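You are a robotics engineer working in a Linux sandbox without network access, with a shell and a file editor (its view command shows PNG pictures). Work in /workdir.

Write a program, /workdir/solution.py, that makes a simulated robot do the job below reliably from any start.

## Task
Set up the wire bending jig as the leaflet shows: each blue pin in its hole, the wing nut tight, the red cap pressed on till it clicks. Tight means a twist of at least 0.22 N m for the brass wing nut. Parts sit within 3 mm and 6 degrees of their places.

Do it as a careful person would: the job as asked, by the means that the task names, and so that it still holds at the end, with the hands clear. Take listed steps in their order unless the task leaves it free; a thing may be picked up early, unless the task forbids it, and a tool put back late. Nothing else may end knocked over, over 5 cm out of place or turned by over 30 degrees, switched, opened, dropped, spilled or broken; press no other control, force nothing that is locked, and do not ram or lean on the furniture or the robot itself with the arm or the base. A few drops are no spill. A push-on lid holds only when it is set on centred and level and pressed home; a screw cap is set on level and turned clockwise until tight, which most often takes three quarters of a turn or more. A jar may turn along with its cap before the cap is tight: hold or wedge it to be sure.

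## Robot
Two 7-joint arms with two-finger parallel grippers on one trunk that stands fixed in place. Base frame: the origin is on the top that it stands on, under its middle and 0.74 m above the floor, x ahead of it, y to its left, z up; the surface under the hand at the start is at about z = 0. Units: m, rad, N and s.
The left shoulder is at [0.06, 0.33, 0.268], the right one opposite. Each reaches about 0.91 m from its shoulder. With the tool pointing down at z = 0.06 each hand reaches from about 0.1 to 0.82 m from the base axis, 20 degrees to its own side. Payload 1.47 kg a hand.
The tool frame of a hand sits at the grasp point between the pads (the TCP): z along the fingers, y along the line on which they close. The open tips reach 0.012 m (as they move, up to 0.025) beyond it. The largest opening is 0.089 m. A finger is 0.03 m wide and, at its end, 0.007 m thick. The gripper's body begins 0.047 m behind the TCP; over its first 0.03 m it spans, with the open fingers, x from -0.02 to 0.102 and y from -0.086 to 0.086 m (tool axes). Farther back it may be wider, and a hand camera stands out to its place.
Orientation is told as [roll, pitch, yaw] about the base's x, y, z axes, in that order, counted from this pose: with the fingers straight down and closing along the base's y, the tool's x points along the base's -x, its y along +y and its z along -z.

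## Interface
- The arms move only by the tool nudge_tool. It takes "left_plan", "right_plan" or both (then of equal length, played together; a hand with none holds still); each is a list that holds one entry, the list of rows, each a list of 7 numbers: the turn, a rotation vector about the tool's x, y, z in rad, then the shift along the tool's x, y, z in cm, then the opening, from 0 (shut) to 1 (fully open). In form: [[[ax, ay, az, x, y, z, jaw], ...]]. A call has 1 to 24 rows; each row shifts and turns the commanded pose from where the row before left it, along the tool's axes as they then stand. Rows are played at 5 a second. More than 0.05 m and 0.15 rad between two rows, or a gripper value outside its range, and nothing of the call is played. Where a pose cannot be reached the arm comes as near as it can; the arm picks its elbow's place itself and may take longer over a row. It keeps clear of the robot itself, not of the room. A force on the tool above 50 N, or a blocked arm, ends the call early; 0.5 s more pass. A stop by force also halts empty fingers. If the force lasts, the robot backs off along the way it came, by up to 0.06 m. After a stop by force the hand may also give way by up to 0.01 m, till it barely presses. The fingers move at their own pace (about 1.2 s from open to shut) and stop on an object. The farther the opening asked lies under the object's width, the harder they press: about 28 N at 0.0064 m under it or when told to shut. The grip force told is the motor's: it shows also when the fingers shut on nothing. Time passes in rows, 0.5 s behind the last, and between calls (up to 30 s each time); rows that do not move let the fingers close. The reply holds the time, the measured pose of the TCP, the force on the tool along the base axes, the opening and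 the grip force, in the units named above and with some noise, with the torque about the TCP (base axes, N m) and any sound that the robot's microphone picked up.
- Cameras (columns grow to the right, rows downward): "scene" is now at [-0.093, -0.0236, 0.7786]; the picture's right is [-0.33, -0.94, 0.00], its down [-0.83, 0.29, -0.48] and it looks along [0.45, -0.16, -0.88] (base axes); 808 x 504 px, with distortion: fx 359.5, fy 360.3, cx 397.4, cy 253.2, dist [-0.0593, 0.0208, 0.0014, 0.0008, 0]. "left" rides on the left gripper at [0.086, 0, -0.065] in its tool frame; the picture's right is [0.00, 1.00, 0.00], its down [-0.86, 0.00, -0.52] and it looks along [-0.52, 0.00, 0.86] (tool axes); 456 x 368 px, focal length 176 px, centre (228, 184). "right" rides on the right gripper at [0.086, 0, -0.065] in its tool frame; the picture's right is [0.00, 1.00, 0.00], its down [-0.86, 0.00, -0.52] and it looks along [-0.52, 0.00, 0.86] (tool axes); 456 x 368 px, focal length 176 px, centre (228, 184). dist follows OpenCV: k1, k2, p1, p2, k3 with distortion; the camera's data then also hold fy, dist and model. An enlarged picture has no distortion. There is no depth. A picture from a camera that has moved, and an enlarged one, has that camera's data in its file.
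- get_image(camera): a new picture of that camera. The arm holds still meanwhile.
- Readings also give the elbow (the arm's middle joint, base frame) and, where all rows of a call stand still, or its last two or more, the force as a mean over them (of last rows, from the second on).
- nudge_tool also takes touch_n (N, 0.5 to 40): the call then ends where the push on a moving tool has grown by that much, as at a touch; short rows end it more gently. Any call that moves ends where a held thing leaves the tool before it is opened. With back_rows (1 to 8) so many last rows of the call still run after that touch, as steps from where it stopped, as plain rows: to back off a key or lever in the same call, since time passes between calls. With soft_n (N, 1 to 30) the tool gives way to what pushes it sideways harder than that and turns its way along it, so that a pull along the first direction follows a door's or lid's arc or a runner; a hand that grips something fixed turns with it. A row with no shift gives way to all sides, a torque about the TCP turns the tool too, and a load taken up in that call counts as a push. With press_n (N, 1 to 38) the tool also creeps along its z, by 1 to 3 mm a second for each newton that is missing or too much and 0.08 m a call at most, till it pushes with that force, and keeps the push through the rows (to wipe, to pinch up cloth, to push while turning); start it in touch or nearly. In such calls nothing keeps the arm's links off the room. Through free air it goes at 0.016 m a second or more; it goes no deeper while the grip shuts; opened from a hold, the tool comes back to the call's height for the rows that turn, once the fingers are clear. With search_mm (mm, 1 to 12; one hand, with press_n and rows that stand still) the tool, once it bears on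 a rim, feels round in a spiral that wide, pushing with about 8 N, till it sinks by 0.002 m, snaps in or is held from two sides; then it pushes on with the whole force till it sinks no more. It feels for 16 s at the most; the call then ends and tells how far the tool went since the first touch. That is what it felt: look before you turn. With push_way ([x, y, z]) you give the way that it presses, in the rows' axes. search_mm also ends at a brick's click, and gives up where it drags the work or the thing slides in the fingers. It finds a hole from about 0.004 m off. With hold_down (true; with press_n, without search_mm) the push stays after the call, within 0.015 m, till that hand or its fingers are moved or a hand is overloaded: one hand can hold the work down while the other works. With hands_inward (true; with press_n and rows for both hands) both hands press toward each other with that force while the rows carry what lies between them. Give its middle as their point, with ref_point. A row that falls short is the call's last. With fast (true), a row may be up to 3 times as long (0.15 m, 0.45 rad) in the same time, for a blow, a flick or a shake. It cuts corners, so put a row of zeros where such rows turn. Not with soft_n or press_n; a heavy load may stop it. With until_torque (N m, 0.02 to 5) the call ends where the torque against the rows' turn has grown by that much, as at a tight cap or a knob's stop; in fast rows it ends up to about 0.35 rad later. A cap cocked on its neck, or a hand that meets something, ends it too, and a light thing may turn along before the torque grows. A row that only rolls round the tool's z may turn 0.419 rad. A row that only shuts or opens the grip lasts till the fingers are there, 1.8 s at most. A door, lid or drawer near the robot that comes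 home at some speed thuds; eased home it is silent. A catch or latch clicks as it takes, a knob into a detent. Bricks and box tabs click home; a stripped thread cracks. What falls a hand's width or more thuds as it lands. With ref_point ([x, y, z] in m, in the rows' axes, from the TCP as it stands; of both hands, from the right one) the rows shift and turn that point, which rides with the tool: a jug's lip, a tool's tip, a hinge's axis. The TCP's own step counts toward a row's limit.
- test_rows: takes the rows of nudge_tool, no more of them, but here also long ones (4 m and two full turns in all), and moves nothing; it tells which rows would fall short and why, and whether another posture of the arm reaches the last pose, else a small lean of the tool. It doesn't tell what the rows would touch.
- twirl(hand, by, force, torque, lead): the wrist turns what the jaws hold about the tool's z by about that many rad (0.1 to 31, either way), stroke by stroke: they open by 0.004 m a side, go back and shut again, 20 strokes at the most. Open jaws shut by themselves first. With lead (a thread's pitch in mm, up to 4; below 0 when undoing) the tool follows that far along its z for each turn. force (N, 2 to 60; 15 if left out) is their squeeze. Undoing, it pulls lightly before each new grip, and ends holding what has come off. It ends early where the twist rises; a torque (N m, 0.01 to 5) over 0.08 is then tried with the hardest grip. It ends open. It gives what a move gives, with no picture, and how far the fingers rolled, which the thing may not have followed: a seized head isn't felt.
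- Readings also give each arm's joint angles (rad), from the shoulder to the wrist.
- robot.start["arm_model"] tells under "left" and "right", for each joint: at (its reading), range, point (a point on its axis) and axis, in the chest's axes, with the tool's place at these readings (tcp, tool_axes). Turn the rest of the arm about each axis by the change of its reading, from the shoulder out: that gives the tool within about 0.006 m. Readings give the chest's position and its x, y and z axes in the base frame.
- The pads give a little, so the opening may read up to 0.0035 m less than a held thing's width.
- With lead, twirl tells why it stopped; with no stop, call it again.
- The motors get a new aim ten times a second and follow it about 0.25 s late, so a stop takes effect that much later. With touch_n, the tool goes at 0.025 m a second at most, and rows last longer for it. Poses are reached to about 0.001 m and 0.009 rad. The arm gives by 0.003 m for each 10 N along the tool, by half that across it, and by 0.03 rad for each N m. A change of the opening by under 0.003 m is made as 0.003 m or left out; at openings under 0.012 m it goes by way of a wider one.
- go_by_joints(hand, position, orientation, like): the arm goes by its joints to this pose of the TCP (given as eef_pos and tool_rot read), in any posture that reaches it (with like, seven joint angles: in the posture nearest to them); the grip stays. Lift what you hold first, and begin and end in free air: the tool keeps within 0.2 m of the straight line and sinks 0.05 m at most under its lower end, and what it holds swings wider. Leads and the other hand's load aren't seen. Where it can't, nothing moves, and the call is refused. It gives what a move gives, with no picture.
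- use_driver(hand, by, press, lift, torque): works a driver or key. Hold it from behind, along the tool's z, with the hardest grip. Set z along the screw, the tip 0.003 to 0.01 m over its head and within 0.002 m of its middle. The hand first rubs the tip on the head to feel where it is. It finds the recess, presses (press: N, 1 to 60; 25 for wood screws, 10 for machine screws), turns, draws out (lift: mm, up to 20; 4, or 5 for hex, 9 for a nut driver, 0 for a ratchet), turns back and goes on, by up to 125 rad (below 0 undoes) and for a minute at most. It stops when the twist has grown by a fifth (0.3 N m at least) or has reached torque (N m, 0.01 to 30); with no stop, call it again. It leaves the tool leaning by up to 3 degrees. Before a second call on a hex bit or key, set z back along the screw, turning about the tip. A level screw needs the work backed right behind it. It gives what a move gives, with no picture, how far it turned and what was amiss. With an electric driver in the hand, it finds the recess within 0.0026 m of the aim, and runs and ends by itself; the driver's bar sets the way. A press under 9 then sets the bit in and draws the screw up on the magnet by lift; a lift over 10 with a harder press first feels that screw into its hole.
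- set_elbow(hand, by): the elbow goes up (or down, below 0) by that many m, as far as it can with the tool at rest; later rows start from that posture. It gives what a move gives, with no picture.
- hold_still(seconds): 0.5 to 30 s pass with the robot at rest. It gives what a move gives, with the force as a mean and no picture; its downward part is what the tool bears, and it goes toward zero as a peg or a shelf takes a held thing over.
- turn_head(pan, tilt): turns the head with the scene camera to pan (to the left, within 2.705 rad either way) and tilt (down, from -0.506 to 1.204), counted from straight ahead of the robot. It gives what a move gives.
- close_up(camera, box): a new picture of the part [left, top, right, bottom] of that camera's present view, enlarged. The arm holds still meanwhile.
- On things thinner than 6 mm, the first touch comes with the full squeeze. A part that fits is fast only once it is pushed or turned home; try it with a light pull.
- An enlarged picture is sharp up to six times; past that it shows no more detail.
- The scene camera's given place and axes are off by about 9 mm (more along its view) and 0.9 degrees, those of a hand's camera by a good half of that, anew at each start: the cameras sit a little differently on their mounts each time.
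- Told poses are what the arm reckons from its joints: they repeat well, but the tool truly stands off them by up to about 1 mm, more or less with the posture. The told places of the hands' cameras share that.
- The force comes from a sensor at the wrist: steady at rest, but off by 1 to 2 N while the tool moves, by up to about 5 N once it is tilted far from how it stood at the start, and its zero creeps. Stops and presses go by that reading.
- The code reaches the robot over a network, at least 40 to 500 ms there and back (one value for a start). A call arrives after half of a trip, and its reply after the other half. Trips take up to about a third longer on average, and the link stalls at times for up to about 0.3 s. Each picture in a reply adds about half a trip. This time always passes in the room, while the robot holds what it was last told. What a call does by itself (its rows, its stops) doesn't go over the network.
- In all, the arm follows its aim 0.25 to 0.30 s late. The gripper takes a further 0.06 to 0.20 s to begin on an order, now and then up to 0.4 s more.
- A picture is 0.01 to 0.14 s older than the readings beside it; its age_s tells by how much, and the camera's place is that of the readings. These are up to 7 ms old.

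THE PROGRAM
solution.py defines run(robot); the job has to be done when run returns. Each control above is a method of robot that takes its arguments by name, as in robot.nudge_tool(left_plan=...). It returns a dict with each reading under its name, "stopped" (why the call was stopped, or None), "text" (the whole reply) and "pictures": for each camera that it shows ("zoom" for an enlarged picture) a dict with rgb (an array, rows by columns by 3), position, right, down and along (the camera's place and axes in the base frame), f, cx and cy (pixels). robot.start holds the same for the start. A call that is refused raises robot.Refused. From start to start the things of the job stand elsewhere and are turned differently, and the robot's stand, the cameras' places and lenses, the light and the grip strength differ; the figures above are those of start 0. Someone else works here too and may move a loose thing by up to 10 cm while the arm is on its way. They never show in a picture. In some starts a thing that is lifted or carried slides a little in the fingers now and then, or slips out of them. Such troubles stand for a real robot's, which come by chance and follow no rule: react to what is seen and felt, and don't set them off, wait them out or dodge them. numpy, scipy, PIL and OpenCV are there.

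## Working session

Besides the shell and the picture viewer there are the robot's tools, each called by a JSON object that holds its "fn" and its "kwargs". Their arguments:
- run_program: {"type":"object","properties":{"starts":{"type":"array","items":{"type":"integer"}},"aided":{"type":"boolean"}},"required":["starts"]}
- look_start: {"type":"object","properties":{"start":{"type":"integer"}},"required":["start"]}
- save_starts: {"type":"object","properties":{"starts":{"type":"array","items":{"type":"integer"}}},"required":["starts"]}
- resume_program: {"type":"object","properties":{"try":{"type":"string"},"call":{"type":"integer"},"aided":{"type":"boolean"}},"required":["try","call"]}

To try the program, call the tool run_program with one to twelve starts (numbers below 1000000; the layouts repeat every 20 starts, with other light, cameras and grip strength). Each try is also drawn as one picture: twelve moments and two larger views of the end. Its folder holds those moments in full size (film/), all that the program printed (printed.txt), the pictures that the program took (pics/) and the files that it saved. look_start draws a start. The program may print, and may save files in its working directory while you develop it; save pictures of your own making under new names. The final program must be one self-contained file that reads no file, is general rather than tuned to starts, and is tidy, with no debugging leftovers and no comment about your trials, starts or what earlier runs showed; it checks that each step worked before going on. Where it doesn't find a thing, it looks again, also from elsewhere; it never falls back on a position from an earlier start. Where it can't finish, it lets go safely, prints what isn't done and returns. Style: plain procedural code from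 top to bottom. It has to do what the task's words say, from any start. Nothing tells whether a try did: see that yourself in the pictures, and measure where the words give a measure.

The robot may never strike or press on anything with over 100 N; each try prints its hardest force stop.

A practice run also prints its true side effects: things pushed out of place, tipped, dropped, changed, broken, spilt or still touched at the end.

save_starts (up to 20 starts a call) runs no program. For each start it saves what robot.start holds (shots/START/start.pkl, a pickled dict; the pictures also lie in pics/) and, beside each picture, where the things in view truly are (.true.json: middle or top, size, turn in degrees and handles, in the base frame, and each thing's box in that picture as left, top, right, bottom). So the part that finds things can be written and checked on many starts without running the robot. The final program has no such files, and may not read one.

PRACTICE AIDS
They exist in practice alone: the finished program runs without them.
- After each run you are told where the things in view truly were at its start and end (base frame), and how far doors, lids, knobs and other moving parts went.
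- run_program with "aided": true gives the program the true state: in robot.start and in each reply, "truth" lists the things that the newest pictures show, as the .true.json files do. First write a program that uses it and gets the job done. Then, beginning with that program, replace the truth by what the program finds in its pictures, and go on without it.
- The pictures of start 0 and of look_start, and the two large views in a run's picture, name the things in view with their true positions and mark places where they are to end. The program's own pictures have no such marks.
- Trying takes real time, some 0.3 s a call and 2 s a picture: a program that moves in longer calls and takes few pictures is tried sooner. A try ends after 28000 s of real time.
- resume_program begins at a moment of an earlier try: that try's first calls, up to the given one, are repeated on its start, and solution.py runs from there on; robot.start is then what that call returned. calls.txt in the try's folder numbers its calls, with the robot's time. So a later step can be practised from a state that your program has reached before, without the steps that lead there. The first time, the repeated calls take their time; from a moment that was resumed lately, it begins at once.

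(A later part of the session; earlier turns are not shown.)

```bash
cd /workdir; cat src/s09_plan.py src/s10_handle.py
```

```text
# ---------------------------------------------------------------- choosing how to move a part

STEEPEST = np.radians(66)


def holds_of(grip, symmetry):
    """The ways to apply a grip: tool poses in the part's frame, their costs, and the tool's attitudes with each one's number."""
    if "holds" not in grip:
        middle = grip["patch"].mean(0)
        side = unit(np.cross(grip["axis"], UP if abs(grip["axis"][2]) < 0.5 else np.eye(3)[1]))
        level = np.array([side, grip["axis"], np.cross(side, grip["axis"])]).T
        spun = symmetry in ("round", "ends") and grip["axis"][2] == 0
        pitches = [0.0] if symmetry in ("round", "ends") and not spun else np.radians(np.arange(0, 360, 7.5))
        attitudes = np.concatenate([level @ about("z", flip) @ about("y", np.array(pitches)) for flip in (0, np.pi)[:2 - spun]])
        offsets = grid(np.arange(-24, 25, 4), [0], np.arange(-12, 15, 1.5)) * MM - fingertip(grip["width"]) * UP
        numbers = np.repeat(np.arange(len(attitudes)), len(offsets))
        tools = pose(middle, attitudes[numbers]) @ pose(np.tile(offsets, (len(attitudes), 1)))
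        local = (grip["patch"] - tools[:, None, :3, 3]) @ tools[:, :3, :3]
        inset = np.minimum(15 * MM - np.abs(local[..., 0]), fingertip(grip["width"]) - local[..., 2])
        share = ramp(inset, 0, MM) / np.maximum(ramp(inset, 0, MM).sum(1, keepdims=True), 1e-9)
        centre = share @ (grip["patch"] - middle)
        extent = np.sqrt(np.maximum(share @ length(grip["patch"] - middle) ** 2 - length(centre) ** 2, 0))
        costs = (grip["cost"] + 2 * ramp(extent, 4.5 * MM, MM) + 1.5 * ramp(inset.max(1), 7 * MM, 2 * MM)
                 + 30 * length(centre) + 40 * np.abs(np.tile(offsets[:, 0], len(attitudes))))
        keep = (extent > MM) & (inset.max(1) > 3 * MM) & ((inset.min(1) > 0) | (not grip["whole"]))
        grip["holds"] = dict(tools=tools[keep], costs=costs[keep], attitudes=pose(middle, attitudes), numbers=numbers[keep])
    return grip["holds"]


def equals(model, frame, flips=False):
    """The poses in which a part looks the same as at frame, those end over end only if asked."""
    count = {"round": 24, "ends": 24, "half": 2}.get(model["symmetry"], 1)
    frames = frame @ pose(axes=about("z", np.arange(count) * 2 * np.pi / count))
    return np.concatenate([frames, frames @ pose(axes=about("x", np.pi))]) if flips and model["symmetry"] == "ends" else frames


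def squared_up(model, frame):
    """A round part's pose spun so that its y axis is level; a part that all but stands upright is taken to do so."""
    axes = frame[:3, :3]
    if model["symmetry"] == "ends" and axes[2, 2] < 0:
        axes = axes @ about("x", np.pi)
    if model["symmetry"] in ("round", "ends"):
        level = unit(np.cross(UP, axes[:, 2]))
        axes = np.array([np.cross(level, axes[:, 2]), level, axes[:, 2]]).T if level.any() else axes
    if axes[2, 2] > np.cos(0.04):
        axes = turn(np.cross(axes[:, 2], UP)) @ axes
    return pose(frame[:3, 3], axes)


def tilt_costs(grip, tools):
    """Leaning costs; the fingers come straight down, so the line they close on has to be nearly level."""
    lean, roll = angle_between(tools[..., :3, 2], -UP), np.abs(tools[..., 2, 1])
    level = roll < (grip["opening"] - grip["width"] - 4 * MM) / (32 * MM)
    return np.where((lean < STEEPEST) & level, 0.3 * lean + 0.8 * lean ** 2 + 3 * roll, np.inf)


def drop_costs(frames):
    return 400 * (frames[:, 2, 3] - frames[:, 2, 3].min())


def clearance_costs(room, tools, points, needs):
    placed = apply(tools, points)
    spare = (placed[..., 2:] - height_at(room["near"], placed) - needs[:, None]).min(1)
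    return np.where(spare[:, 0] > 0, 0.6 * ramp(spare[:, 0], 2 * MM, 0) + (spare[:, 1:] < 0) @ [1.0, 0.4], np.inf)


def rough_costs(job, hand, grip, holds, ends, room, limit):
    """For either end of a move, each hold and each pose of the part there: a cost that is mostly under the exact one."""
    points, needs = gripper_points(grip["width"], grip["opening"])
    few = np.union1d(ConvexHull(points).vertices[::3], np.flatnonzero(points[:, 2] > points[:, 2].max() - 0.1 * MM)[::4])
    attitudes = [frames @ holds["attitudes"][:, None] @ pose(-0.022 * UP) for frames in ends]
    costs = [tilt_costs(grip, tools) + drop_costs(frames) for tools, frames in zip(attitudes, ends)]
    for end in (0, 1):
        fine = costs[end] + costs[1 - end].min(1, keepdims=True) + holds["costs"].min() < limit
        costs[end][~fine] = np.inf
        if fine.any():
            costs[end][fine] += reach_costs(job, hand, attitudes[end][fine], room)[0]
    costs = [cost[holds["numbers"]] for cost in costs]
    for end in (0, 1):
        fine = costs[end] + (costs[1 - end].min(1) + holds["costs"])[:, None] < limit
        costs[end][~fine] = np.inf
        for rows, columns in zip(*(np.array_split(index, fine.sum() // 10000 + 1) for index in np.nonzero(fine))):
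            costs[end][rows, columns] += clearance_costs(room, ends[end][columns] @ holds["tools"][rows], points[few], needs[few])
    return costs


def best_hold(job, hand, grip, holds, ends, room, limit):
    """The cheapest hold, if under limit, that suits one of the part's poses at either end of a move.
    Rough costs are replaced by exact ones for as long as they promise better."""
    costs = rough_costs(job, hand, grip, holds, ends, room, limit)
    exact, best = [np.zeros(cost.shape, bool) for cost in costs], None
    for _ in range(50):
        totals = holds["costs"] + costs[0].min(1) + costs[1].min(1)
        rows = np.argsort(totals)[:50]
        rows = rows[totals[rows] < limit]
        if not len(rows):
            break
        choices = [cost[rows].argmin(1) for cost in costs]
        for frames, cost, known, columns in zip(ends, costs, exact, choices):
            fresh = rows[~known[rows, columns]], columns[~known[rows, columns]]
            if len(fresh[0]):
                tools = frames[fresh[1]] @ holds["tools"][fresh[0]]
                cost[fresh] = (tilt_costs(grip, tools) + drop_costs(frames)[fresh[1]] + reach_costs(job, hand, tools, room)[0]
                               + clearance_costs(room, tools, *gripper_points(grip["width"], grip["opening"])))
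                known[fresh] = True
        sums = holds["costs"][rows] + costs[0][rows, choices[0]] + costs[1][rows, choices[1]]
        k = sums.argmin()
        if sums[k] < limit:
            best = dict(cost=sums[k], hand=hand, grip=grip, tool=holds["tools"][rows[k]],
                        source=ends[0][choices[0][k]], target=ends[1][choices[1][k]])
            limit = sums[k] - 0.2
    return best


def best_move(job, part, targets, room, limit, for_screwing=False):
    """The cheapest way, if under limit, to take a part to one of targets; for screwing it must be held along its axis."""
    model, best = PARTS[part["kind"]], None
    ends = equals(model, part["frame"]), targets
    for hand in sorted(HANDS, key=lambda hand: length(job[hand]["points"][0] - part["frame"][:3, 3])):
        for grip in model["grips"][:1 if for_screwing else None]:
            holds = holds_of(grip, model["symmetry"])
            if for_screwing:
                centred = (holds["tools"][:, 2, 2] < -0.9999) & (length(holds["tools"][:, :2, 3]) < 0.1 * MM)
                holds = dict(holds, costs=np.where(centred, holds["costs"], np.inf))
            best = best_hold(job, hand, grip, holds, ends, room, best["cost"] - 0.2 if best else limit) or best
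    return best


def free_spots(job, part):
    """A clear spot of the board on either side of the plate."""
    clear = np.abs(heights_of(job, part) - BOARD_TOP) < MM
    spots = []
    for side in (1, -1):
        places = apply(job["plate"], grid(np.arange(-130, 21, 10), side * np.arange(150, 380, 10), [-22]) * MM)
        space = height_at(cv2.distanceTransform(clear.astype(np.uint8), cv2.DIST_L2, 5), places) * MM
        spots.append(places[np.argmax(np.minimum(space, 0.06) - 0.1 * length(places - apply(job["plate"], [0, side * 0.19, 0])))])
    return spots


def resting_poses(job, part, rest):
    """The poses in that attitude at which a part can be let go, on a free spot of the board or a trifle over it."""
    model = PARTS[part["kind"]]
    if rest is CRADLED:
        return equals(model, job["plate"] @ CRADLED)
    corners = model["corners"] @ rest.T
    lying = pose(-np.r_[(corners.min(0) + corners.max(0))[:2] / 2, corners[:, 2].min()], rest)
    yaws = [0.0] if model["symmetry"] in ("round", "ends") and rest is UPRIGHT else np.radians(np.arange(0, 360, 30))
    frames = np.concatenate([equals(model, pose(spot, about("z", yaw)) @ lying, True) for spot in free_spots(job, part) for yaw in yaws])
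    frames = frames[headroom(heights_of(job, part), frames, model["skin"]) > -MM]
    return frames if model["symmetry"] == "ends" else np.concatenate([frames, shifted(frames, 4 * MM * UP)])


def pinches(model, frame):
    """Tool poses all round a part as it lies in which the pads, closing on a level line, touch it opposite each other
    and not with their very rims; also the part's width at each, and each one's cost."""
    points = apply(frame, np.vstack([skin(solid, 2 * MM) for solid in model["solids"]]))
    offsets, found = grid(np.arange(-24, 25, 2), [0], np.arange(-12, 15, 1.5)) * MM - fingertip(0.02) * UP, []
    for yaw, pitch in np.radians(grid(np.arange(0, 180, 15), np.arange(-45, 46, 15))):
        attitude = pose(points.mean(0), facing(yaw, pitch))
        x, y, z = apply(inverse(attitude), points).T
        inset = np.minimum(15 * MM - np.abs(x - offsets[:, :1]), fingertip(0.02) - z + offsets[:, 2:])
        ends, centres, spreads, flaws = [], [], [], 0
        for side in (y, -y):
            end = np.where(inset > 1.2 * MM, side, -1).max(1)
            touching = (inset > 1.2 * MM) & (side > end[:, None] - 0.6 * MM)
            means = touching @ np.c_[x, z, x * x + z * z] / np.maximum(touching.sum(1, keepdims=True), 1)
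            ends.append(end)
            centres.append(means[:, :2])
            spreads.append(np.sqrt(np.maximum(means[:, 2] - length(means[:, :2]) ** 2, 0)))
            flaws = flaws + np.where(np.where(inset > -1.2 * MM, side, -1).max(1) > end + MM, np.inf, 0)
            flaws = flaws + 0.6 * ramp(spreads[-1], 3 * MM, 0) + ramp((touching * inset).max(1), 6 * MM, MM)
        widths = ends[0] + ends[1]
        skews = (length(centres[0] - centres[1]) - spreads[0] - spreads[1]).clip(0) / widths.clip(MM)
        costs = flaws + 8 * skews + 40 * length(centres[0] + centres[1]) + 0.8 * pitch ** 2
        keep = np.isfinite(costs) & (skews < 0.35) & (widths > 6 * MM) & (widths < 70 * MM)
        tools = attitude @ pose((offsets + np.outer(ends[0] - ends[1], [0, 0.5, 0]))[keep])
        found += [(tools @ pose(axes=about("z", flip)), widths[keep], costs[keep]) for flip in (0, np.pi)]
    return (np.concatenate(column) for column in zip(*found))


def makeshift_move(job, part, room):
    """The best way to take a part that lies too awkwardly for its own grips, only to set it down elsewhere; or None."""
    tools, widths, costs = pinches(PARTS[part["kind"]], part["frame"])
    sizes, best = np.ceil(widths / (4 * MM)) * 4, None
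    for size in np.unique(sizes):
        pinch, index = grip((0, 1, 0), size, 0), np.flatnonzero(sizes == size)
        points, needs = gripper_points(pinch["width"] - 4 * MM, pinch["opening"])
        tips = points[:, 2] > points[:, 2].max() - MM
        index = index[np.isfinite(clearance_costs(room, tools[index], points[tips], needs[tips]))]
        index = index[np.argsort(costs[index])[:1500]]
        cramped = clearance_costs(room, tools[index], points, needs)
        for hand in HANDS if len(index) else ():
            totals = costs[index] + cramped + reach_costs(job, hand, tools[index], room)[0]
            if totals.min() < (best["cost"] if best else np.inf):
                best = dict(cost=totals.min(), hand=hand, grip=pinch, source=part["frame"],
                            tool=inverse(part["frame"]) @ tools[index[totals.argmin()]])
    return best


def plan_move(job, part, seat=None):
    """The best next move of a part: to its seat on the plate if one is given, or else to where it is easier to take."""
    model, room = PARTS[part["kind"]], room_of(job, part)
    rests = [resting_poses(job, part, rest) for rest in model["rests"]]
    for limit in (1.2, 2.5, 4, 6, 9, 14, 25):
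        if limit == 25 and part["rest"] == np.inf:
            move = makeshift_move(job, part, room)
            if move:
                return dict(move, rest=len(rests))
        move = seat is not None and best_move(job, part, equals(model, seat, True), room, limit, part["kind"] == "nut")
        if move:
            return dict(move, rest=None)
        for rank, frames in enumerate(rests):
            spare = limit - 2.5 - 4 * rank
            move = rank < part["rest"] and spare > 0 and len(frames) and best_move(job, part, frames, room, spare)
            if move:
                return dict(move, rest=rank)
    return None


# ---------------------------------------------------------------- picking up and setting down

def holding(job, hand):
    """Whether the part is still between the fingers; if not, it is given up for lost."""
    arm = job[hand]
    if arm["held"] is not None and opening_of(job, hand) < 3 * MM:
        arm["held"]["rest"], arm["held"] = np.inf, None
    return arm["held"] is not None


def let_go(job, hand):
    """Open the fingers a little and lift them clear."""
    arm = job[hand]
    if holding(job, hand):
        arm["held"]["frame"], arm["held"] = tool_of(job, hand) @ arm["hold"], None
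    set_jaw(job, hand, arm["release"])
    rise(job, hand, 0.05, 0.01)


def middle_of(model, frame):
    return apply(frame, (model["corners"].min(0) + model["corners"].max(0)) / 2)


def pick(job, part, move):
    """Take a part as planned after a last look at it; tells whether the hand has it."""
    hand, model, source = move["hand"], PARTS[part["kind"]], move["source"]
    arm, hover = job[hand], shifted(source @ move["tool"], 0.055 * UP)
    if not travel(job, hand, hover, solve(arm, hover[None])[0][0], room_of(job)):
        return False
    set_jaw(job, hand, WIDEST)
    view = hand_view(job, hand, middle_of(model, source), min(model["radius"] + 0.025, 0.12), heights_of(job, part))
    seen = settle(model, source, [view], [0.05, 0.05, 0.05, 2 * MM, 2 * MM, 0.7 * MM])[0]
    if likeness(model, seen, [view]) < 0.5 or apart(seen, source) > 4 * MM or turn_apart(model, seen, source) > 0.2:
        return False
    goal = shifted(source @ move["tool"], seen[:3, 3] - source[:3, 3])
    arm["release"] = move["grip"]["opening"]
    set_jaw(job, hand, arm["release"])
    if slide(job, hand, shifted(goal, 0.045 * UP)):
        slide(job, hand, goal, 0.005, touch_n=6)
    if apart(tool_of(job, hand), goal) < 2.5 * MM:
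        set_jaw(job, hand, 0.0)
        arm["held"], arm["hold"], part["frame"] = part, inverse(move["tool"]), None
        lifted = holding(job, hand) and slide(job, hand, shifted(goal, 0.055 * UP), 0.01, touch_n=15)
        if lifted and check_hold(job, hand):
            return True
        if holding(job, hand):
            slide(job, hand, goal, 0.005, touch_n=5)
        part["frame"] = source
    job["refused"].append((hand, goal))
    let_go(job, hand)
    return False


def check_hold(job, hand):
    """Measure how the part lies in the fingers, where it may have slid; tells whether it shows there."""
    arm = job[hand]
    if not holding(job, hand):
        return False
    model, tool = PARTS[arm["held"]["kind"]], tool_of(job, hand)
    view = hand_view(job, hand, middle_of(model, tool @ arm["hold"]), min(model["radius"] + 0.016, 0.1))
    tool = view["told"] @ inverse(LENS)
    own = dict(view, camera=LENS @ arm["mount"], blockers=[faces(solid) for solid in finger_solids(opening_of(job, hand))[:4]])
    seen, share = settle(model, arm["hold"], [own], [0.02, 0.1, 0.02, 2 * MM, 0.5 * MM, 1.5 * MM])
    if share < 0.8:
        for guess in inverse(tool) @ np.array(search(model, [view], apply(tool, arm["hold"][:3, 3]), 0.014)):
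            guess = refine(model, guess, [own], (4, 3, 2, 1.4, 1))
            other, its_share = settle(model, guess, [own], [0.3] * 3 + [8 * MM] * 3)
            its_share -= 0.03 + 0.1 * turn_apart(model, other, arm["hold"]) + 5 * apart(other, arm["hold"])
            seen, share = (other, its_share) if its_share > share else (seen, share)
    if share > 0.55:
        arm["hold"] = seen
    return holding(job, hand) and share > 0.55


def plate_shift(job, hand, target):
    """The small motion that takes the plate from its mapped pose to where the hand sees it in its present posture."""
    view = hand_view(job, hand, (target + apply(job["plate"], hole(2, 2))) / 2, 0.12, heights_of(job))
    numbers, pixels = find_holes(view, job["plate"], HOLES, 3.5 * MM)

    def misses(x):
        holes = apply(job["plate"] @ pose(x[:3], about("z", x[3])), HOLES[numbers])
        return np.r_[(project(view, holes) - pixels).ravel(), x * [200, 200, 200, 40]]

    x = least_squares(misses, np.zeros(4), loss="soft_l1", f_scale=0.3, x_scale=MM).x if len(numbers) > 4 else np.zeros(4)
    return job["plate"] @ pose(x[:3], about("z", x[3])) @ inverse(job["plate"])


def handiest(job, hand, targets, room):
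    """The one of a part's target poses that the hand can best bring it to as it now holds it, or None."""
    arm = job[hand]
    tools = targets @ inverse(arm["hold"])
    lean = angle_between(tools[:, :3, 2], -UP)
    fine = np.flatnonzero(lean < STEEPEST + 0.15)
    if not len(fine):
        return None
    points = gripper_points(round(opening_of(job, hand), 3), arm["release"])
    costs = (reach_costs(job, hand, tools[fine], room)[0] + lean[fine] ** 2 + drop_costs(targets)[fine]
             + clearance_costs(room, shifted(tools[fine], 2 * MM * UP), *points) + 0.5 * apart(tools[fine], arm["aim"]))
    return targets[fine[costs.argmin()]] if np.isfinite(costs.min()) else None


def line_up(job, hand, targets, height):
    """Bring the held part to that height over one of targets; returns the tool's pose with the part there, or None."""
    arm, room = job[hand], room_of(job)
    for _ in range(4):
        target = handiest(job, hand, targets, room) if holding(job, hand) else None
        if target is None:
            return None
        hover = shifted(target @ inverse(arm["hold"]), (height + 0.015) * UP)
        if not travel(job, hand, hover, solve(arm, hover[None])[0][0], room) or not check_hold(job, hand):
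            continue
        model, now = PARTS[arm["held"]["kind"]], hover @ arm["hold"]
        if turn_apart(model, now, target) < 0.06 and apart(now, shifted(target, (height + 0.015) * UP)) < 3 * MM:
            wanted = levelled(model, now, target)
            if height_at(job["floor"], target[:3, 3]) > 0.03:
                wanted = plate_shift(job, hand, target[:3, 3]) @ wanted
            goal = wanted @ inverse(arm["hold"])
            if slide(job, hand, shifted(goal, height * UP)):
                return goal
    return None


def levelled(model, now, target):
    """Of the poses in which a part looks as at target, the one nearest to now."""
    if model["symmetry"] in ("round", "ends"):
        axis = target[:3, 2] * np.sign(target[:3, 2] @ now[:3, 2])
        return pose(target[:3, 3], turn(np.cross(now[:3, 2], axis)) @ now[:3, :3])
    return min(equals(model, target), key=lambda frame: length(turn_of(frame[:3, :3] @ now[:3, :3].T)))


def set_down(job, hand, rests):
    """Put the held part down in the first of these attitudes that can be had; tells whether it could."""
    part = job[hand]["held"]
    for rest in rests:
        goal = line_up(job, hand, resting_poses(job, part, rest), 0.03) if holding(job, hand) else None
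        if goal is not None:
            slide(job, hand, shifted(goal, -5 * MM * UP), 0.003, touch_n=4)
            let_go(job, hand)
            part["rest"] = next((rank for rank, other in enumerate(PARTS[part["kind"]]["rests"]) if other is rest), np.inf)
            return True
    return False


def put_aside(job, hand):
    """Free the hand: set down what it holds, if need be just as it lies in the fingers or on whatever is under it."""
    arm = job[hand]
    if holding(job, hand) and not set_down(job, hand, [*PARTS[arm["held"]["kind"]]["rests"], (arm["aim"] @ arm["hold"])[:3, :3]]):
        if holding(job, hand):
            room = room_of(job)
            spot = min(free_spots(job, arm["held"]), key=lambda spot: length(spot - arm["points"][0]))
            over = pose(spot + 0.09 * UP, facing(np.arctan2(*(spot - arm["points"][0])[1::-1])))
            travel(job, hand, over, solve(arm, over[None])[0][0], room)
            slide(job, hand, pose(arm["aim"][:3, 3] * [1, 1, 0], arm["aim"][:3, :3]), 0.005, touch_n=4)
        let_go(job, hand)
```

```bash
cd /workdir; cat src/s11_fit.py src/s12_run.py; cat dev/sol_dev.py
```

```text
# ---------------------------------------------------------------- fitting a part

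TIGHT = 0.3
WRIST_END = 2.2


def height_over(job, hand, goal):
    return tool_of(job, hand)[2, 3] - goal[2, 3]


def downhill(job, hand):
    """The way to push so that the tool goes straight down: under load the arm gives outward as well as upward."""
    return unit(0.2 * unit((job[hand]["points"][0] - job[hand]["aim"][:3, 3]) * [1, 1, 0]) - UP)


def press(job, hand, force, rows, way=-UP, **options):
    """Push down with that force for so many rows."""
    play(job, hand, np.zeros((rows, 6)), press_n=force, push_way=(way @ job[hand]["aim"][:3, :3]).tolist(), **options)
    job[hand]["aim"] = tool_of(job, hand)


def insert(job, hand, targets, short=0.0):
    """Lower the held part into its place, or to short (m) over it; returns the tool's pose with the part home, or None."""
    for _ in range(3):
        goal = line_up(job, hand, targets, 0.04)
        if goal is None:
            return None
        slide(job, hand, shifted(goal, -2 * MM * UP), 0.003, touch_n=8)
        if holding(job, hand) and height_over(job, hand, goal) > short + 3 * MM:
            press(job, hand, 10, 3, search_mm=3)
        if holding(job, hand) and height_over(job, hand, goal) < short + 3 * MM:
            return goal
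        rise(job, hand, 0.055 - height_over(job, hand, goal), 0.005)
    return None


def winding(arm, angles):
    """The angle of the wrist's last joint, counted clockwise as seen from behind the tool."""
    return angles[..., 6] * np.sign(arm["axes"][6] @ arm["tool"][:3, 2])


def twist(job, hand, centre, angle, step=0.14, **options):
    """Turn the tool clockwise about the vertical through centre; tells whether it went all the way."""
    count = int(np.ceil(abs(angle) / step))
    turning = pose(centre, about("z", -angle / count)) @ pose(-centre)
    row = inverse(job[hand]["aim"]) @ turning @ job[hand]["aim"]
    stopped = play(job, hand, [[*turn_of(row[:3, :3]), *row[:3, 3].round(6)]] * count, **options)["stopped"]
    job[hand]["aim"] = tool_of(job, hand) if stopped or "press_n" in options else np.linalg.matrix_power(turning, count) @ job[hand]["aim"]
    return not stopped


def start_nut(job, hand, seat):
    """Set the held nut on the stud with the wrist wound back, turn it into the thread and let go; tells whether it got there."""
    arm = job[hand]
    wound = winding(arm, solve(arm, (seat @ inverse(arm["hold"]))[None])[0][0])
    goal = insert(job, hand, (seat @ pose(axes=about("z", wound + WRIST_END)))[None], 8 * MM)
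    if goal is not None:
        for _ in range(2):
            twist(job, hand, (goal @ arm["hold"])[:3, 3], WRIST_END, press_n=4, until_torque=TIGHT)
        let_go(job, hand)
    return goal is not None


def screw_down(job, part, seat):
    """Turn the nut on the stud by its hub, half a turn at a time, until it resists twice; tells whether it did."""
    grip, room = PARTS["nut"]["grips"][0], room_of(job)
    wings = pose(seat[:3, 3], about("z", np.arctan2(*part["frame"][1::-1, 0])))
    tools = equals(PARTS["nut"], wings) @ pose((fingertip(grip["width"]) - 3.5 * MM) * UP, DOWNWARD)
    ways = []
    for hand in HANDS:
        costs, angles = reach_costs(job, hand, shifted(tools, 0.05 * UP), room)
        costs += np.abs(winding(job[hand], angles) - WRIST_END + np.pi / 2) + 3 * job[hand]["parked"]
        ways += [(cost, hand, tool, posture) for cost, tool, posture in zip(costs, tools, angles)]
    _, hand, tool, angles = min(ways, key=lambda way: way[0])
    if not travel(job, hand, shifted(tool, 0.05 * UP), angles, room):
        return False
    arm, tool, resisted = job[hand], plate_shift(job, hand, seat[:3, 3]) @ tool, 0
    centre, arm["release"] = tool[:3, 3], 52 * MM
    set_jaw(job, hand, arm["release"])
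    if not (slide(job, hand, shifted(tool, 0.04 * UP)) and slide(job, hand, tool, 0.005, touch_n=6)):
        resisted = -1
    for _ in range(24):
        if resisted in (-1, 2):
            break
        set_jaw(job, hand, 0.0)
        stroke = np.clip(WRIST_END - winding(arm, joints_of(job, hand)), 0.6, 3.3)
        free = twist(job, hand, centre, min(stroke, 0.6) if resisted else stroke, 0.03 if resisted else 0.14, until_torque=TIGHT)
        say('   stroke', state(job, hand), truth_near('nut', seat[:3, 3] + [0, 0, 0.0045]))
        resisted = -1 if opening_of(job, hand) < 10 * MM else 0 if free else resisted + 1
        set_jaw(job, hand, arm["release"])
        arm["aim"] = tool_of(job, hand)
        slide(job, hand, pose(centre, about("z", np.arctan2(*arm["aim"][1::-1, 1]) - np.pi / 2) @ DOWNWARD))
        if resisted < 2 and winding(arm, joints_of(job, hand)) > WRIST_END - 0.3:
            twist(job, hand, centre, -np.pi, 0.4)
    part["frame"] = pose(seat[:3, 3], arm["aim"][:3, :3] @ DOWNWARD)
    let_go(job, hand)
    return resisted == 2


def start_cap(job, hand, seat):
    """Set the held cap on the post, press as hard as the grip bears and let go; tells whether it got there."""
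    goal = insert(job, hand, equals(PARTS["cap"], seat), 5 * MM)
    if goal is not None:
        press(job, hand, 16, 8, downhill(job, hand))
        let_go(job, hand)
    return goal is not None


def press_home(job, seat):
    """Press the cap on the post with the shut fingertips, ever harder, until it snaps on; tells whether it did."""
    room, heard = room_of(job), job["snaps"]
    tools = pose(seat[:3, 3] + (8 * MM + fingertip(0.0)) * UP, facing(np.radians(np.arange(0, 360, 45))))
    ways = []
    for hand in HANDS:
        costs, angles = reach_costs(job, hand, shifted(tools, 0.04 * UP), room)
        costs += 3 * job[hand]["parked"] + 0.2 * np.abs(angles - joints_of(job, hand)).max(1)
        ways += [(cost, hand, tool, posture) for cost, tool, posture in zip(costs, tools, angles)]
    _, hand, tool, angles = min(ways, key=lambda way: way[0])
    if not travel(job, hand, shifted(tool, 0.04 * UP), angles, room):
        return False
    set_jaw(job, hand, 0.0)
    slide(job, hand, shifted(tool, -2 * MM * UP), 0.004, touch_n=5)
    for force in (20, 30, 38):
        if job["snaps"] == heard:
            press(job, hand, force, 8, downhill(job, hand))
            say('   press', force, state(job, hand), height_over(job, hand, tool) / MM)
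    for _ in range(8):
        if job["snaps"] == heard and job["now"][hand + "_contact_force"][2] < 46:
            play(job, hand, [[0, 0, 0, *MM * downhill(job, hand) @ job[hand]["aim"][:3, :3]], [0] * 6])
            say('   push', state(job, hand), height_over(job, hand, tool) / MM)
    job[hand]["aim"] = tool_of(job, hand)
    rise(job, hand, 0.06, 0.01)
    return job["snaps"] > heard


def sits_at(model, frame, seat, above=2.5 * MM):
    """Whether a pose is that of a part at its seat, or at most that far above it."""
    offset = frame[:3, 3] - seat[:3, 3]
    return length(offset[:2]) < 2.5 * MM and -2.5 * MM < offset[2] < above and turn_apart(model, frame, seat) < 0.1


def shows_at(job, hand, part, seat):
    """Whether the hand's camera, from where it is, shows a part at that seat."""
    model = PARTS[part["kind"]]
    set_jaw(job, hand, WIDEST)
    view = hand_view(job, hand, middle_of(model, seat), min(model["radius"] + 0.025, 0.12), heights_of(job, part))
    seen, share = settle(model, seat, [view], [0.03, 0.03, 0.1, MM, MM, 2 * MM])
    return share > 0.6 and sits_at(model, seen, seat)


def fit(job, hand, seat):
    """Bring the held part to its seat and let go; tells whether it is seen to need nothing more."""
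    part, heard = job[hand]["held"], job["snaps"]
    model = PARTS[part["kind"]]
    if part["kind"] == "nut":
        start_nut(job, hand, seat)
    elif part["kind"] == "cap":
        if start_cap(job, hand, seat) and job["snaps"] > heard:
            return shows_at(job, hand, part, seat)
    elif insert(job, hand, equals(model, seat, True)) is not None:
        let_go(job, hand)
        return shows_at(job, hand, part, seat)
    put_aside(job, hand)
    return False


def finish(job, part, seat):
    """For a part that was just measured: None unless it is at or over its seat, else whether it could be made fast there."""
    model = PARTS[part["kind"]]
    if part["kind"] == "nut" and sits_at(dict(symmetry="round"), part["frame"], seat, 10 * MM):
        return screw_down(job, part, seat) and inspect(job, part) and sits_at(dict(symmetry="round"), part["frame"], seat, 1.5 * MM)
    if part["kind"] == "cap" and sits_at(dict(symmetry="ends"), part["frame"], seat, 6 * MM) and part["frame"][2, 2] > 0:
        snapped = press_home(job, seat)
        return inspect(job, part) and sits_at(model, part["frame"], seat, 2.5 * MM if snapped else 0.8 * MM)
    return sits_at(model, part["frame"], seat) or None


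# ---------------------------------------------------------------- the job

def spares_of(job, kind):
    return [part for part in loose_parts(job) if part["kind"] == kind]


def look_for(job, kind, thoroughly):
    """Find a part of that kind from the head, and failing that with the hands."""
    survey(job, SURE - 0.15 if thoroughly else DOUBTFUL)
    if not spares_of(job, kind):
        sweep(job, kind)
    if not spares_of(job, kind):
        job["mirages"].clear()


def shift_part(job, part, move):
    """Take a part and set it down as planned."""
    if pick(job, part, move):
        set_down(job, move["hand"], PARTS[part["kind"]]["rests"][move["rest"]:])
        put_aside(job, move["hand"])


def make_room(job, part):
    """Move the nearest neighbour of a part that cannot be taken out of the way; tells whether there was one to move."""
    for other in sorted(loose_parts(job), key=lambda other: apart(other["frame"], part["frame"]))[1:3]:
        if apart(other["frame"], part["frame"]) < 0.07 and inspect(job, other):
            move = plan_move(job, other)
            if move is not None:
                shift_part(job, other, move)
                return True
    return False


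def do_step(job, name, kind, place):
    """Fit one part of that kind at its place on the plate; tells whether it is there."""
    seat, searches, job["refused"] = job["plate"] @ place, 0, []
    for _ in range(18):
        if not spares_of(job, kind):
            look_for(job, kind, searches % 3 > 0)
            searches += 1
            continue
        part = min(spares_of(job, kind), key=lambda part: (apart(part["frame"], seat) > 0.01, part["fails"], part["rest"], -abs(part["frame"][2, 2])))
        if not inspect(job, part):
            continue
        done = finish(job, part, seat)
        if done is None:
            move = plan_move(job, part, seat)
            if move is None:
                part["fails"], part["rest"] = part["fails"] + 1, np.inf
                make_room(job, part)
            elif move["rest"] is not None:
                shift_part(job, part, move)
            elif pick(job, part, move):
                done = fit(job, move["hand"], seat)
            else:
                part["fails"] += 1
        if done:
            part["done"], part["frame"] = name, part["frame"] if kind == "nut" else seat
            return True
    return False


def open_steps(job):
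    return [step for step in STEPS if all(part["done"] != step[0] for part in job["parts"])]


def review(job):
    """Look the jig over from the head and reopen the step of any part that no longer shows at its seat."""
    for hand in HANDS:
        park(job, hand)
    view = scene_view(job, job["plate"][:3, 3], 0.16)
    for part in job["parts"]:
        model, views = PARTS[part["kind"]], [dict(view, heights=heights_of(job, part))]
        found, missed = agreement(model, settle(model, part["frame"], views, [0.03] * 3 + [MM] * 3)[0], views)
        if missed > 2 * found + 20:
            part["done"] = None


def clear_away(job):
    """Free the hands and take them out of the way."""
    for hand in sorted(HANDS, key=lambda hand: job[hand]["parked"]):
        try:
            put_aside(job, hand)
            park(job, hand)
        except (RuntimeError, job["robot"].Refused) as trouble:
            print(f"The {hand} hand could not be cleared away: {trouble}")


def run(robot):
    job = new_job(robot)
    try:
        get_bearings(job)
        survey(job)
        for _ in range(2):
            if open_steps(job) and all(do_step(job, *step) for step in open_steps(job)):
                review(job)
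    except (RuntimeError, robot.Refused) as trouble:
        print(f"Stopped: {trouble}")
    clear_away(job)
    left = [name for name, _, _ in open_steps(job)]
    print("Not done: " + "; ".join(left) if left else "The jig is set up as the leaflet shows.")
import sys,traceback; sys.path.insert(0,'/workdir/dev')
from harness import *
load(globals())
exec(open('/workdir/dev/trace.py').read())
_run=run
def run(robot):
    robot=Proxy(robot)
    try:
        _run(robot); verdict(JOB[0])
    except Exception:
        say('CRASH',traceback.format_exc()[-900:])
    finally:
        robot.save()
```

```bash
cd /workdir; cat dev/harness.py dev/trace.py dev/rv.py dev/dig.py dev/st.sh dev/hs.py; ls dev; cat truth20.txt | head -30
```

```text
import pickle,time,sys,os
SECTIONS=sorted(f for f in os.listdir('/workdir/src') if f.startswith('s') and f.endswith('.py'))
def load(G,upto=99):
    for f in SECTIONS:
        if int(f[1:3])<=upto: exec(compile(open('/workdir/src/'+f).read(),f,'exec'),G)
    G['np'].set_printoptions(precision=3,suppress=True,linewidth=170)
class Proxy:
    def __init__(s,robot): s._r=robot; s.start=robot.start; s.Refused=robot.Refused; s.log=[]
    def __getattr__(s,name):
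        def f(**k):
            try: r=getattr(s._r,name)(**k)
            except s.Refused as e:
                s.log.append((name,k,str(e))); say('REFUSED',name,str(e)[:300]); raise
            s.log.append((name,k,r))
            if r.get('stopped'): say('  stop #%d'%len(s.log),name,r['stopped'].split(';')[0][8:130])
            return r
        return f
    def save(s): pickle.dump((s.start,s.log),open('log.pkl','wb'))
_out=[None]
def say(*a):
    if _out[0] is None: _out[0]=open('out.txt','w')
    print(*a,file=_out[0],flush=True)
NAME={'blue forming pin':'pin','large black former':'black former','small brass former':'brass former','white pivot collar':'collar','red pivot cap':'cap','yellow stop block':'block','green clamp bar':'bar','brass wing nut':'nut','bending lever':'lever'}
def drawer(G):
    np,cv2=G['np'],G['cv2']
    def draw(model,frame,view,scale=2,img=None,colour=(255,0,255)):
        if img is None: img=cv2.resize(np.clip((view['colours']-10)*(130/view['colours'].mean()),0,255).astype(np.uint8),None,fx=scale,fy=scale,interpolation=cv2.INTER_CUBIC)
        if frame is None: return img
        i,o=G['visible_edges'](model,G['apply'](G['inverse'](frame),view['camera'][:3,3]))
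        P=G['apply'](frame,model['at'][i]); k=G['unblocked'](view,P)
        for p,oo in zip(G['project'](view,P)[k],o[k]):
            cv2.circle(img,tuple(int(v) for v in np.clip((p+.5)*scale-.5,-999,9999)*16),12,colour if oo else (0,255,255),-1,cv2.LINE_AA,4)
        return img
    return draw
# wraps functions of the program with logging
JOB=[None]; _draw=drawer(globals()); _n=[0]; _depth=[0]
def calls(): return len(JOB[0]['robot'].log)
def last_truth():
    for n,k,r in JOB[0]['robot'].log[::-1]:
        if isinstance(r,dict) and r.get('truth'): return r['truth']
    return []
def truth_near(kind,at):
    ts=[t for t in last_truth() if NAME.get(t['name'])==kind]
    if not ts: return None
    t=min(ts,key=lambda t:length(np.array(t['centre'])-at)); return '%s t%s y%s'%(((np.array(t['centre'])-at)/MM).round(1),t.get('tilt',0),t.get('yaw'))
def centre(kind,F):
    c=apply(F,PARTS[kind]['corners']); return (c.min(0)+c.max(0))/2
def tilt_of(F): return np.degrees(angle_between(F[:3,2],UP))
def shot(tag,model,frames,views):
    ims=[]
    for v in views:
        im=None
        for F,c in zip(frames,((255,0,255),(0,255,0))): im=_draw(model,F,v,1,im,c)
        ims.append(im)
    cv2.imwrite('d%03d_%s.jpg'%(calls(),tag.replace(' ','_')),np.hstack(ims)[...,::-1])
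def kind_of(model): return next((k for k,m in PARTS.items() if m is model),'?')
def wrap(name,after):
    f=globals()[name]
    def g(*a,**k):
        t=time.time(); _depth[0]+=1
        try: r=f(*a,**k)
        finally: _depth[0]-=1
        m=after(r,*a,**k)
        if m is not None: say('#%d'%calls(),' '*_depth[0]+name,m,'%.0fs'%(time.time()-t) if time.time()-t>5 else '')
        return r
    globals()[name]=g
def _lik(r,model,frame,views):
    who=sys._getframe(2).f_code.co_name
    if who in('spot_parts','survey','pick') or (who=='locate' and len(views)==1): return None
    shot(who+'_'+kind_of(model),model,[frame],views); return '%s %s %.2f'%(who,kind_of(model),r)
wrap('likeness',_lik)
wrap('survey',lambda r,job,*a:[p['kind'] for p in job['parts'] if p['frame'] is None])
wrap('inspect',lambda r,job,p:(p['kind'],r) if not r else '%s at %s tilt %.0f truth %s'%(p['kind'],p['frame'][:3,3].round(3),tilt_of(p['frame']),truth_near(p['kind'],centre(p['kind'],p['frame']))))
wrap('plan_move',lambda m,job,p,*a:'FAIL' if not m else '%s w%.0f cost %.1f lean %.0f,%.0f rest %s'%(m['hand'],m['grip']['width']/MM,m['cost'],180-tilt_of(m['source']@m['tool']),180-tilt_of(m.get('target',m['source'])@m['tool']),m['rest']))
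wrap('pick',lambda r,job,p,m:'%s open %.1f grip %.0f hold %s'%(r,opening_of(job,m['hand'])/MM,job['now'][m['hand']+'_gripper_force'],(job[m['hand']]['hold'][:3,3]/MM).round(1) if r else ''))
def _hold(r,job,h,*a):
    if r and job[h]['held'] is not None and np.abs(job[h]['hold'][1,3])<0.001 and _depth[0]>5: return None
    a=job[h]
    if a['held'] is None: return r
    F=tool_of(job,h)@a['hold']; return '%s hold %s tilt %.1f truth %s'%(r,(a['hold'][:3,3]/MM).round(1),tilt_of(F),truth_near(a['held']['kind'],centre(a['held']['kind'],F)))
wrap('check_hold',_hold)
wrap('plate_shift',lambda r,job,h,t:'%s %.2f'%(((apply(r,t)-t)/MM).round(1),np.degrees(turn_of(r[:3,:3])[2])))
wrap('travel',lambda r,job,h,*a:None if r else h+' failed')
wrap('line_up',lambda r,*a:None if r is not None else 'failed')
wrap('handiest',lambda r,*a:None if r is not None else 'none')
wrap('insert',lambda r,job,h,*a:'failed' if r is None else 'over %.1f'%(height_over(job,h,r)/MM))
wrap('press',lambda r,job,h,*a,**k:state(job,h)+' '+job['now']['text'].split('\n')[-1][:200] if 'search_mm' in k else None)
wrap('set_down',lambda r,*a:r)
wrap('fit',lambda r,job,h,place:'%s'%r)
def _agr(r,model,frame,views):
    who=sys._getframe(2).f_code.co_name
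    if who in('likeness','merit','<lambda>'): return None
    shot(who+'_'+kind_of(model),model,[frame],views); return '%s %s %.0f/%.0f'%(who,kind_of(model),*r)
def _set(r,model,frame,views,tol):
    who=sys._getframe(2).f_code.co_name
    if who=='locate' or (who=='check_hold' and tol[0]>0.1 ): return None
    shot(who+'_'+kind_of(model),model,[r[0]],views); return '%s %s %.2f d%s a%.1f'%(who,kind_of(model),r[1],((r[0]-frame)[:3,3]/MM).round(1),np.degrees(turn_apart(model,r[0],frame)))
wrap('settle',_set)
for _f in ('screw_down','press_home','make_room','sweep','finish'): wrap(_f,lambda r,*a:r)
import gzip
def snap():
    job=JOB[0]; j={k:v for k,v in job.items() if k not in('robot','now')}
    pickle.dump(j,gzip.open('job%d.pkz'%calls(),'wb',1)); say('#%d snap'%calls())
def unsnap(robot,path):
    job=pickle.load(gzip.open('/workdir/runs/'+path+'.pkz')); job['robot']=robot; job['now']=robot.start; JOB[0]=job; return job
def state(job,h):
    n=job['now']; return 'z %.1f F %s T %s open %.1f j7 %.2f %s'%((tool_of(job,h)[2,3]-PLATE_TOP)/MM,n[h+'_contact_force'],n[h+'_wrist_torque'],opening_of(job,h)/MM,joints_of(job,h)[6],[l[:150] for l in n['text'].split('\n') if 'sound' in l.lower() or 'click' in l.lower() or 'heard' in l.lower()])

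_ds=do_step
def do_step(job,name,*a):
    snap(); say('==',name,'t=%.0f'%job['now']['t']); t=time.time(); r=_ds(job,name,*a); say('#%d'%calls(),'STEP',name,r,'%.0fs'%(time.time()-t))
    if not r: FAILED.append(name); STEPS[:]=[s for s in STEPS if s[0]!=name]
    return True
FAILED=[]; ALL_STEPS=list(STEPS)
_ag=agreement
def agreement(model,frame,views):
    r=_ag(model,frame,views)
    if sys._getframe(1).f_code.co_name=='review': REV.append('%s %.0f/%.0f'%(kind_of(model)[:5],*r))
    return r
REV=[]
_rv=review
def review(job):
    keep=job['parts']; job['parts']=[p for p in keep if p['done']]; _rv(job); job['parts']=keep; say('review',REV); REV.clear()
_nj=new_job
def new_job(robot):
    JOB[0]=_nj(robot); return JOB[0]
def verdict(job):
    job['robot'].get_image(camera='scene'); truth=last_truth(); bad=[]; out=[]
    for name,kind,place in ALL_STEPS:
        c=centre(kind,job['plate']@place); ts=[t for t in truth if NAME.get(t['name'])==kind]
        if not ts: bad.append(name+' unseen'); continue
        t=min(ts,key=lambda t:length(np.array(t['centre'])-c)); d=(np.array(t['centre'])-c)/MM
        if length(d)>2.2 or min(t.get('tilt',0),180-t.get('tilt',0))>3: bad.append('%s %s t%s'%(name,d.round(1),t.get('tilt')))
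        if kind in('cap','nut','lever'): out.append('%s %s y%s t%s'%(kind,d.round(1),t['yaw'],t.get('tilt')))
    say('VERDICT','bad' if bad or FAILED else 'ok',FAILED,bad,out,'snaps',job['snaps'],'t=%.0f'%job['now']['t'])
exec(open('/workdir/dev/off.py').read())
import gzip
def open_run(run):
    d=glob.glob('/workdir/runs/'+run+'*')[0]
    s,log=pickle.load(open(d+'/log.pkl','rb')); job=pickle.load(gzip.open(sorted(glob.glob(d+'/job*.pkz'),key=os.path.getmtime)[0])); return job,log
def view_at(job,log,call):
    n,k,r=log[call-1]; h=k['camera']; job['now']=log[call-2][2]; tool=tool_of(job,h)
    v=make_view(r['pictures']['zoom'],job[h],tool@LENS); v['blockers']=[faces(apply(tool,s)) for s in finger_solids(opening_of(job,h))[:4]]
    v['tool']=tool; v['hand']=h; v['opening']=opening_of(job,h); v['truth']=r.get('truth'); return v
def snap_of(run,after):
    d=glob.glob('/workdir/runs/'+run+'*')[0]
    n=min(int(os.path.basename(f)[3:-4]) for f in glob.glob(d+'/job*.pkz') if int(os.path.basename(f)[3:-4])>=after)
    return pickle.load(gzip.open(d+'/job%d.pkz'%n))
def show(mv): return 'FAIL' if not mv else '%s w%.0f c%.1f(%.0f,%.0f) r%s'%(mv['hand'][0],mv['grip']['width']/MM,mv['cost'],180-tilt_of(mv['source']@mv['tool']),180-tilt_of(mv.get('target',mv['source'])@mv['tool']),mv.get('rest'))
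def log_of(run): return pickle.load(open(glob.glob('/workdir/runs/'+run+'*')[0]+'/log.pkl','rb'))[1]
import sys,glob,re
for d in sorted(glob.glob('/workdir/runs/%s*'%sys.argv[1])):
    try: L=open(d+'/out.txt').read().split('\n')
    except Exception: continue
    out=[];cur=None
    for l in L:
        if l.startswith('=='): cur=dict(n=l[3:].split(' t=')[0].replace('pin in row ','p').replace(', column ',''),ev=[])
        if cur is None: continue
        for pat,tag in (('plan_move FAIL','F'),('pick False','p'),('left the tool','DROP'),('REFUSED','r'),('fit False','f'),('set_down True','s'),('set_down False','S'),("inspect ('",'i'),(' survey ','v'),('sweep','W'),('insert failed','I'),(' press ','h'),('check_hold False','c'),('finish False','X'),('make_room True','m'),('force on the tool above','FORCE'),('blocked','BLOCK')):
            if pat in l and 'def' not in l: cur['ev'].append(tag)
        if ' STEP ' in l:
            e=''.join(cur['ev']); ok='True' in l
            if e or not ok: out.append('%s%s:%s'%(cur['n'].split()[-1] if 'former' not in cur['n'] else cur['n'].replace(' former','').replace(' black',''),'' if ok else '!!',e))
    v=[l for l in L if l.startswith(('VERDICT','CRASH'))]
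    print(d.split('/')[-1],' '.join(out)); print('     ',v[0][8:300] if v else 'no verdict')
# usage: st.sh run step-pattern [max lines]
awk -v p="$2" '/^== /{on=($0~p)} on' /workdir/runs/$1*/out.txt | grep -v "settle\|likeness\|snap\|as much as was asked\|plate_shift" | sed 's/  */ /g;s/\[ /[/g;s/ \]/]/g;s/np.float64//g' | cut -c1-${4:-150} | head -${3:-40}
import glob,re,sys,numpy as np,collections
R=collections.defaultdict(list)
for f in sorted(glob.glob('/workdir/runs/%s*/out.txt'%sys.argv[1])):
    share=None
    for l in open(f):
        m=re.search(r'settle check_hold (.+?) (\d\.\d\d) d',l)
        if m: kind,share=m.group(1),float(m.group(2))
        m=re.search(r'#(\d+) +check_hold True hold .* tilt ([\d.]+) truth \[(.*?)\] t(\d+)',l)
        if m:
            e=np.array(m.group(3).split(),float); dt=abs(min(float(m.group(2)),180-float(m.group(2)))-min(int(m.group(4)),180-int(m.group(4)))); R[kind].append((share,np.linalg.norm(e),dt,f.split('/')[-2][-2:]+'#'+m.group(1)))
for k,v in R.items():
    a=np.array([x[:3] for x in v]); print(k,len(v),'share pct',np.percentile(a[:,0],[5,25,50]).round(2),'err',np.percentile(a[:,1],[50,90]).round(1),'bad:',['%s %.2f %.0fmm %.0fd'%(x[3],x[0],x[1],x[2]) for x in v if x[1]>3.5 or x[2]>3][:9])
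__pycache__
base.py
both.sh
cal.pkl
dig.py
fits.pkl
harness.py
hs.py
lib.py
m.py
mont.py
off.py
plot.py
recal.py
rv.py
sol_dev.py
sol_survey.py
st.sh
t1.py
t10.py
t11.py
t12.py
t13.py
t14.py
t15.py
t16.py
t17.py
t18.py
t19.py
t2.py
t20.py
t21.py
t3.py
t4.py
t5.py
t6.py
t7.py
t8.py
t9.py
t_cal.py
t_cal2.py
t_dims.py
t_fit.py
t_fix.py
trace.py
v_geom.py
v_parts.py
v_pic.py
v_search.py
start 0
   leaflet [0.631, -0.103, 0.133] -90.0 0 [0.0, 0.265] 
   board [0.365, -0.12, 0.014] -90.0 0 [0.0, 0.028] 
   lever [0.45, -0.395, 0.028] 0.0 0 [0.022, 0.034] 
   pin [0.376, 0.265, 0.034] -137.0 0 [0.014, 0.054] 
   pin [0.392, 0.191, 0.034] -89.0 0 [0.014, 0.054] 
   pin [0.409, 0.278, 0.034] 177.0 0 [0.014, 0.054] 
   pin [0.45, 0.065, 0.034] -90.0 0 [0.014, 0.054] 
   pin [0.495, 0.1, 0.034] 132.0 0 [0.014, 0.054] 
   plate [0.385, -0.12, 0.041] -90.0 0 [0.014, 0.067] 
   bar [0.207, -0.333, 0.014] -131.0 10 [-0.002, 0.03] 
   black [0.225, -0.142, 0.022] -179.0 0 [0.014, 0.03] 
   black [0.341, 0.151, 0.022] 65.0 0 [0.014, 0.03] 
   brass [0.27, -0.029, 0.022] -11.0 0 [0.014, 0.03] 
   collar [0.355, -0.287, 0.019] 41.0 0 [0.014, 0.024] 
   block [0.197, 0.134, 0.015] 177.0 0 [0.0, 0.03] 
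start 1
   leaflet [0.594, 0.039, 0.133] -92.0 0 [0.0, 0.265] 
   lever [0.4, -0.345, 0.028] 0.0 0 [0.022, 0.034] 
   pin [0.317, 0.358, 0.034] -84.0 0 [0.014, 0.054] 
   pin [0.438, 0.233, 0.034] 100.0 0 [0.014, 0.054] 
   pin [0.44, 0.195, 0.034] 92.0 0 [0.014, 0.054] 
   pin [0.455, -0.136, 0.034] -142.0 0 [0.014, 0.054] 
   pin [0.463, 0.148, 0.034] 75.0 0 [0.014, 0.054] 
   nut [0.151, -0.361, 0.01] -177.0 90 [-0.006, 0.026] 
   plate [0.335, -0.07, 0.041] -90.0 0 [0.014, 0.067] 
   bar [0.176, -0.285, 0.024] -122.0 90 [0.014, 0.034] 
   black [0.21, 0.057, 0.022] -88.0 0 [0.014, 0.03] 
   black [0.211, 0.133, 0.022] -127.0 0 [0.014, 0.03] 
   cap [0.29, -0.387, 0.022] -38.0 0 [0.014, 0.03] 
```

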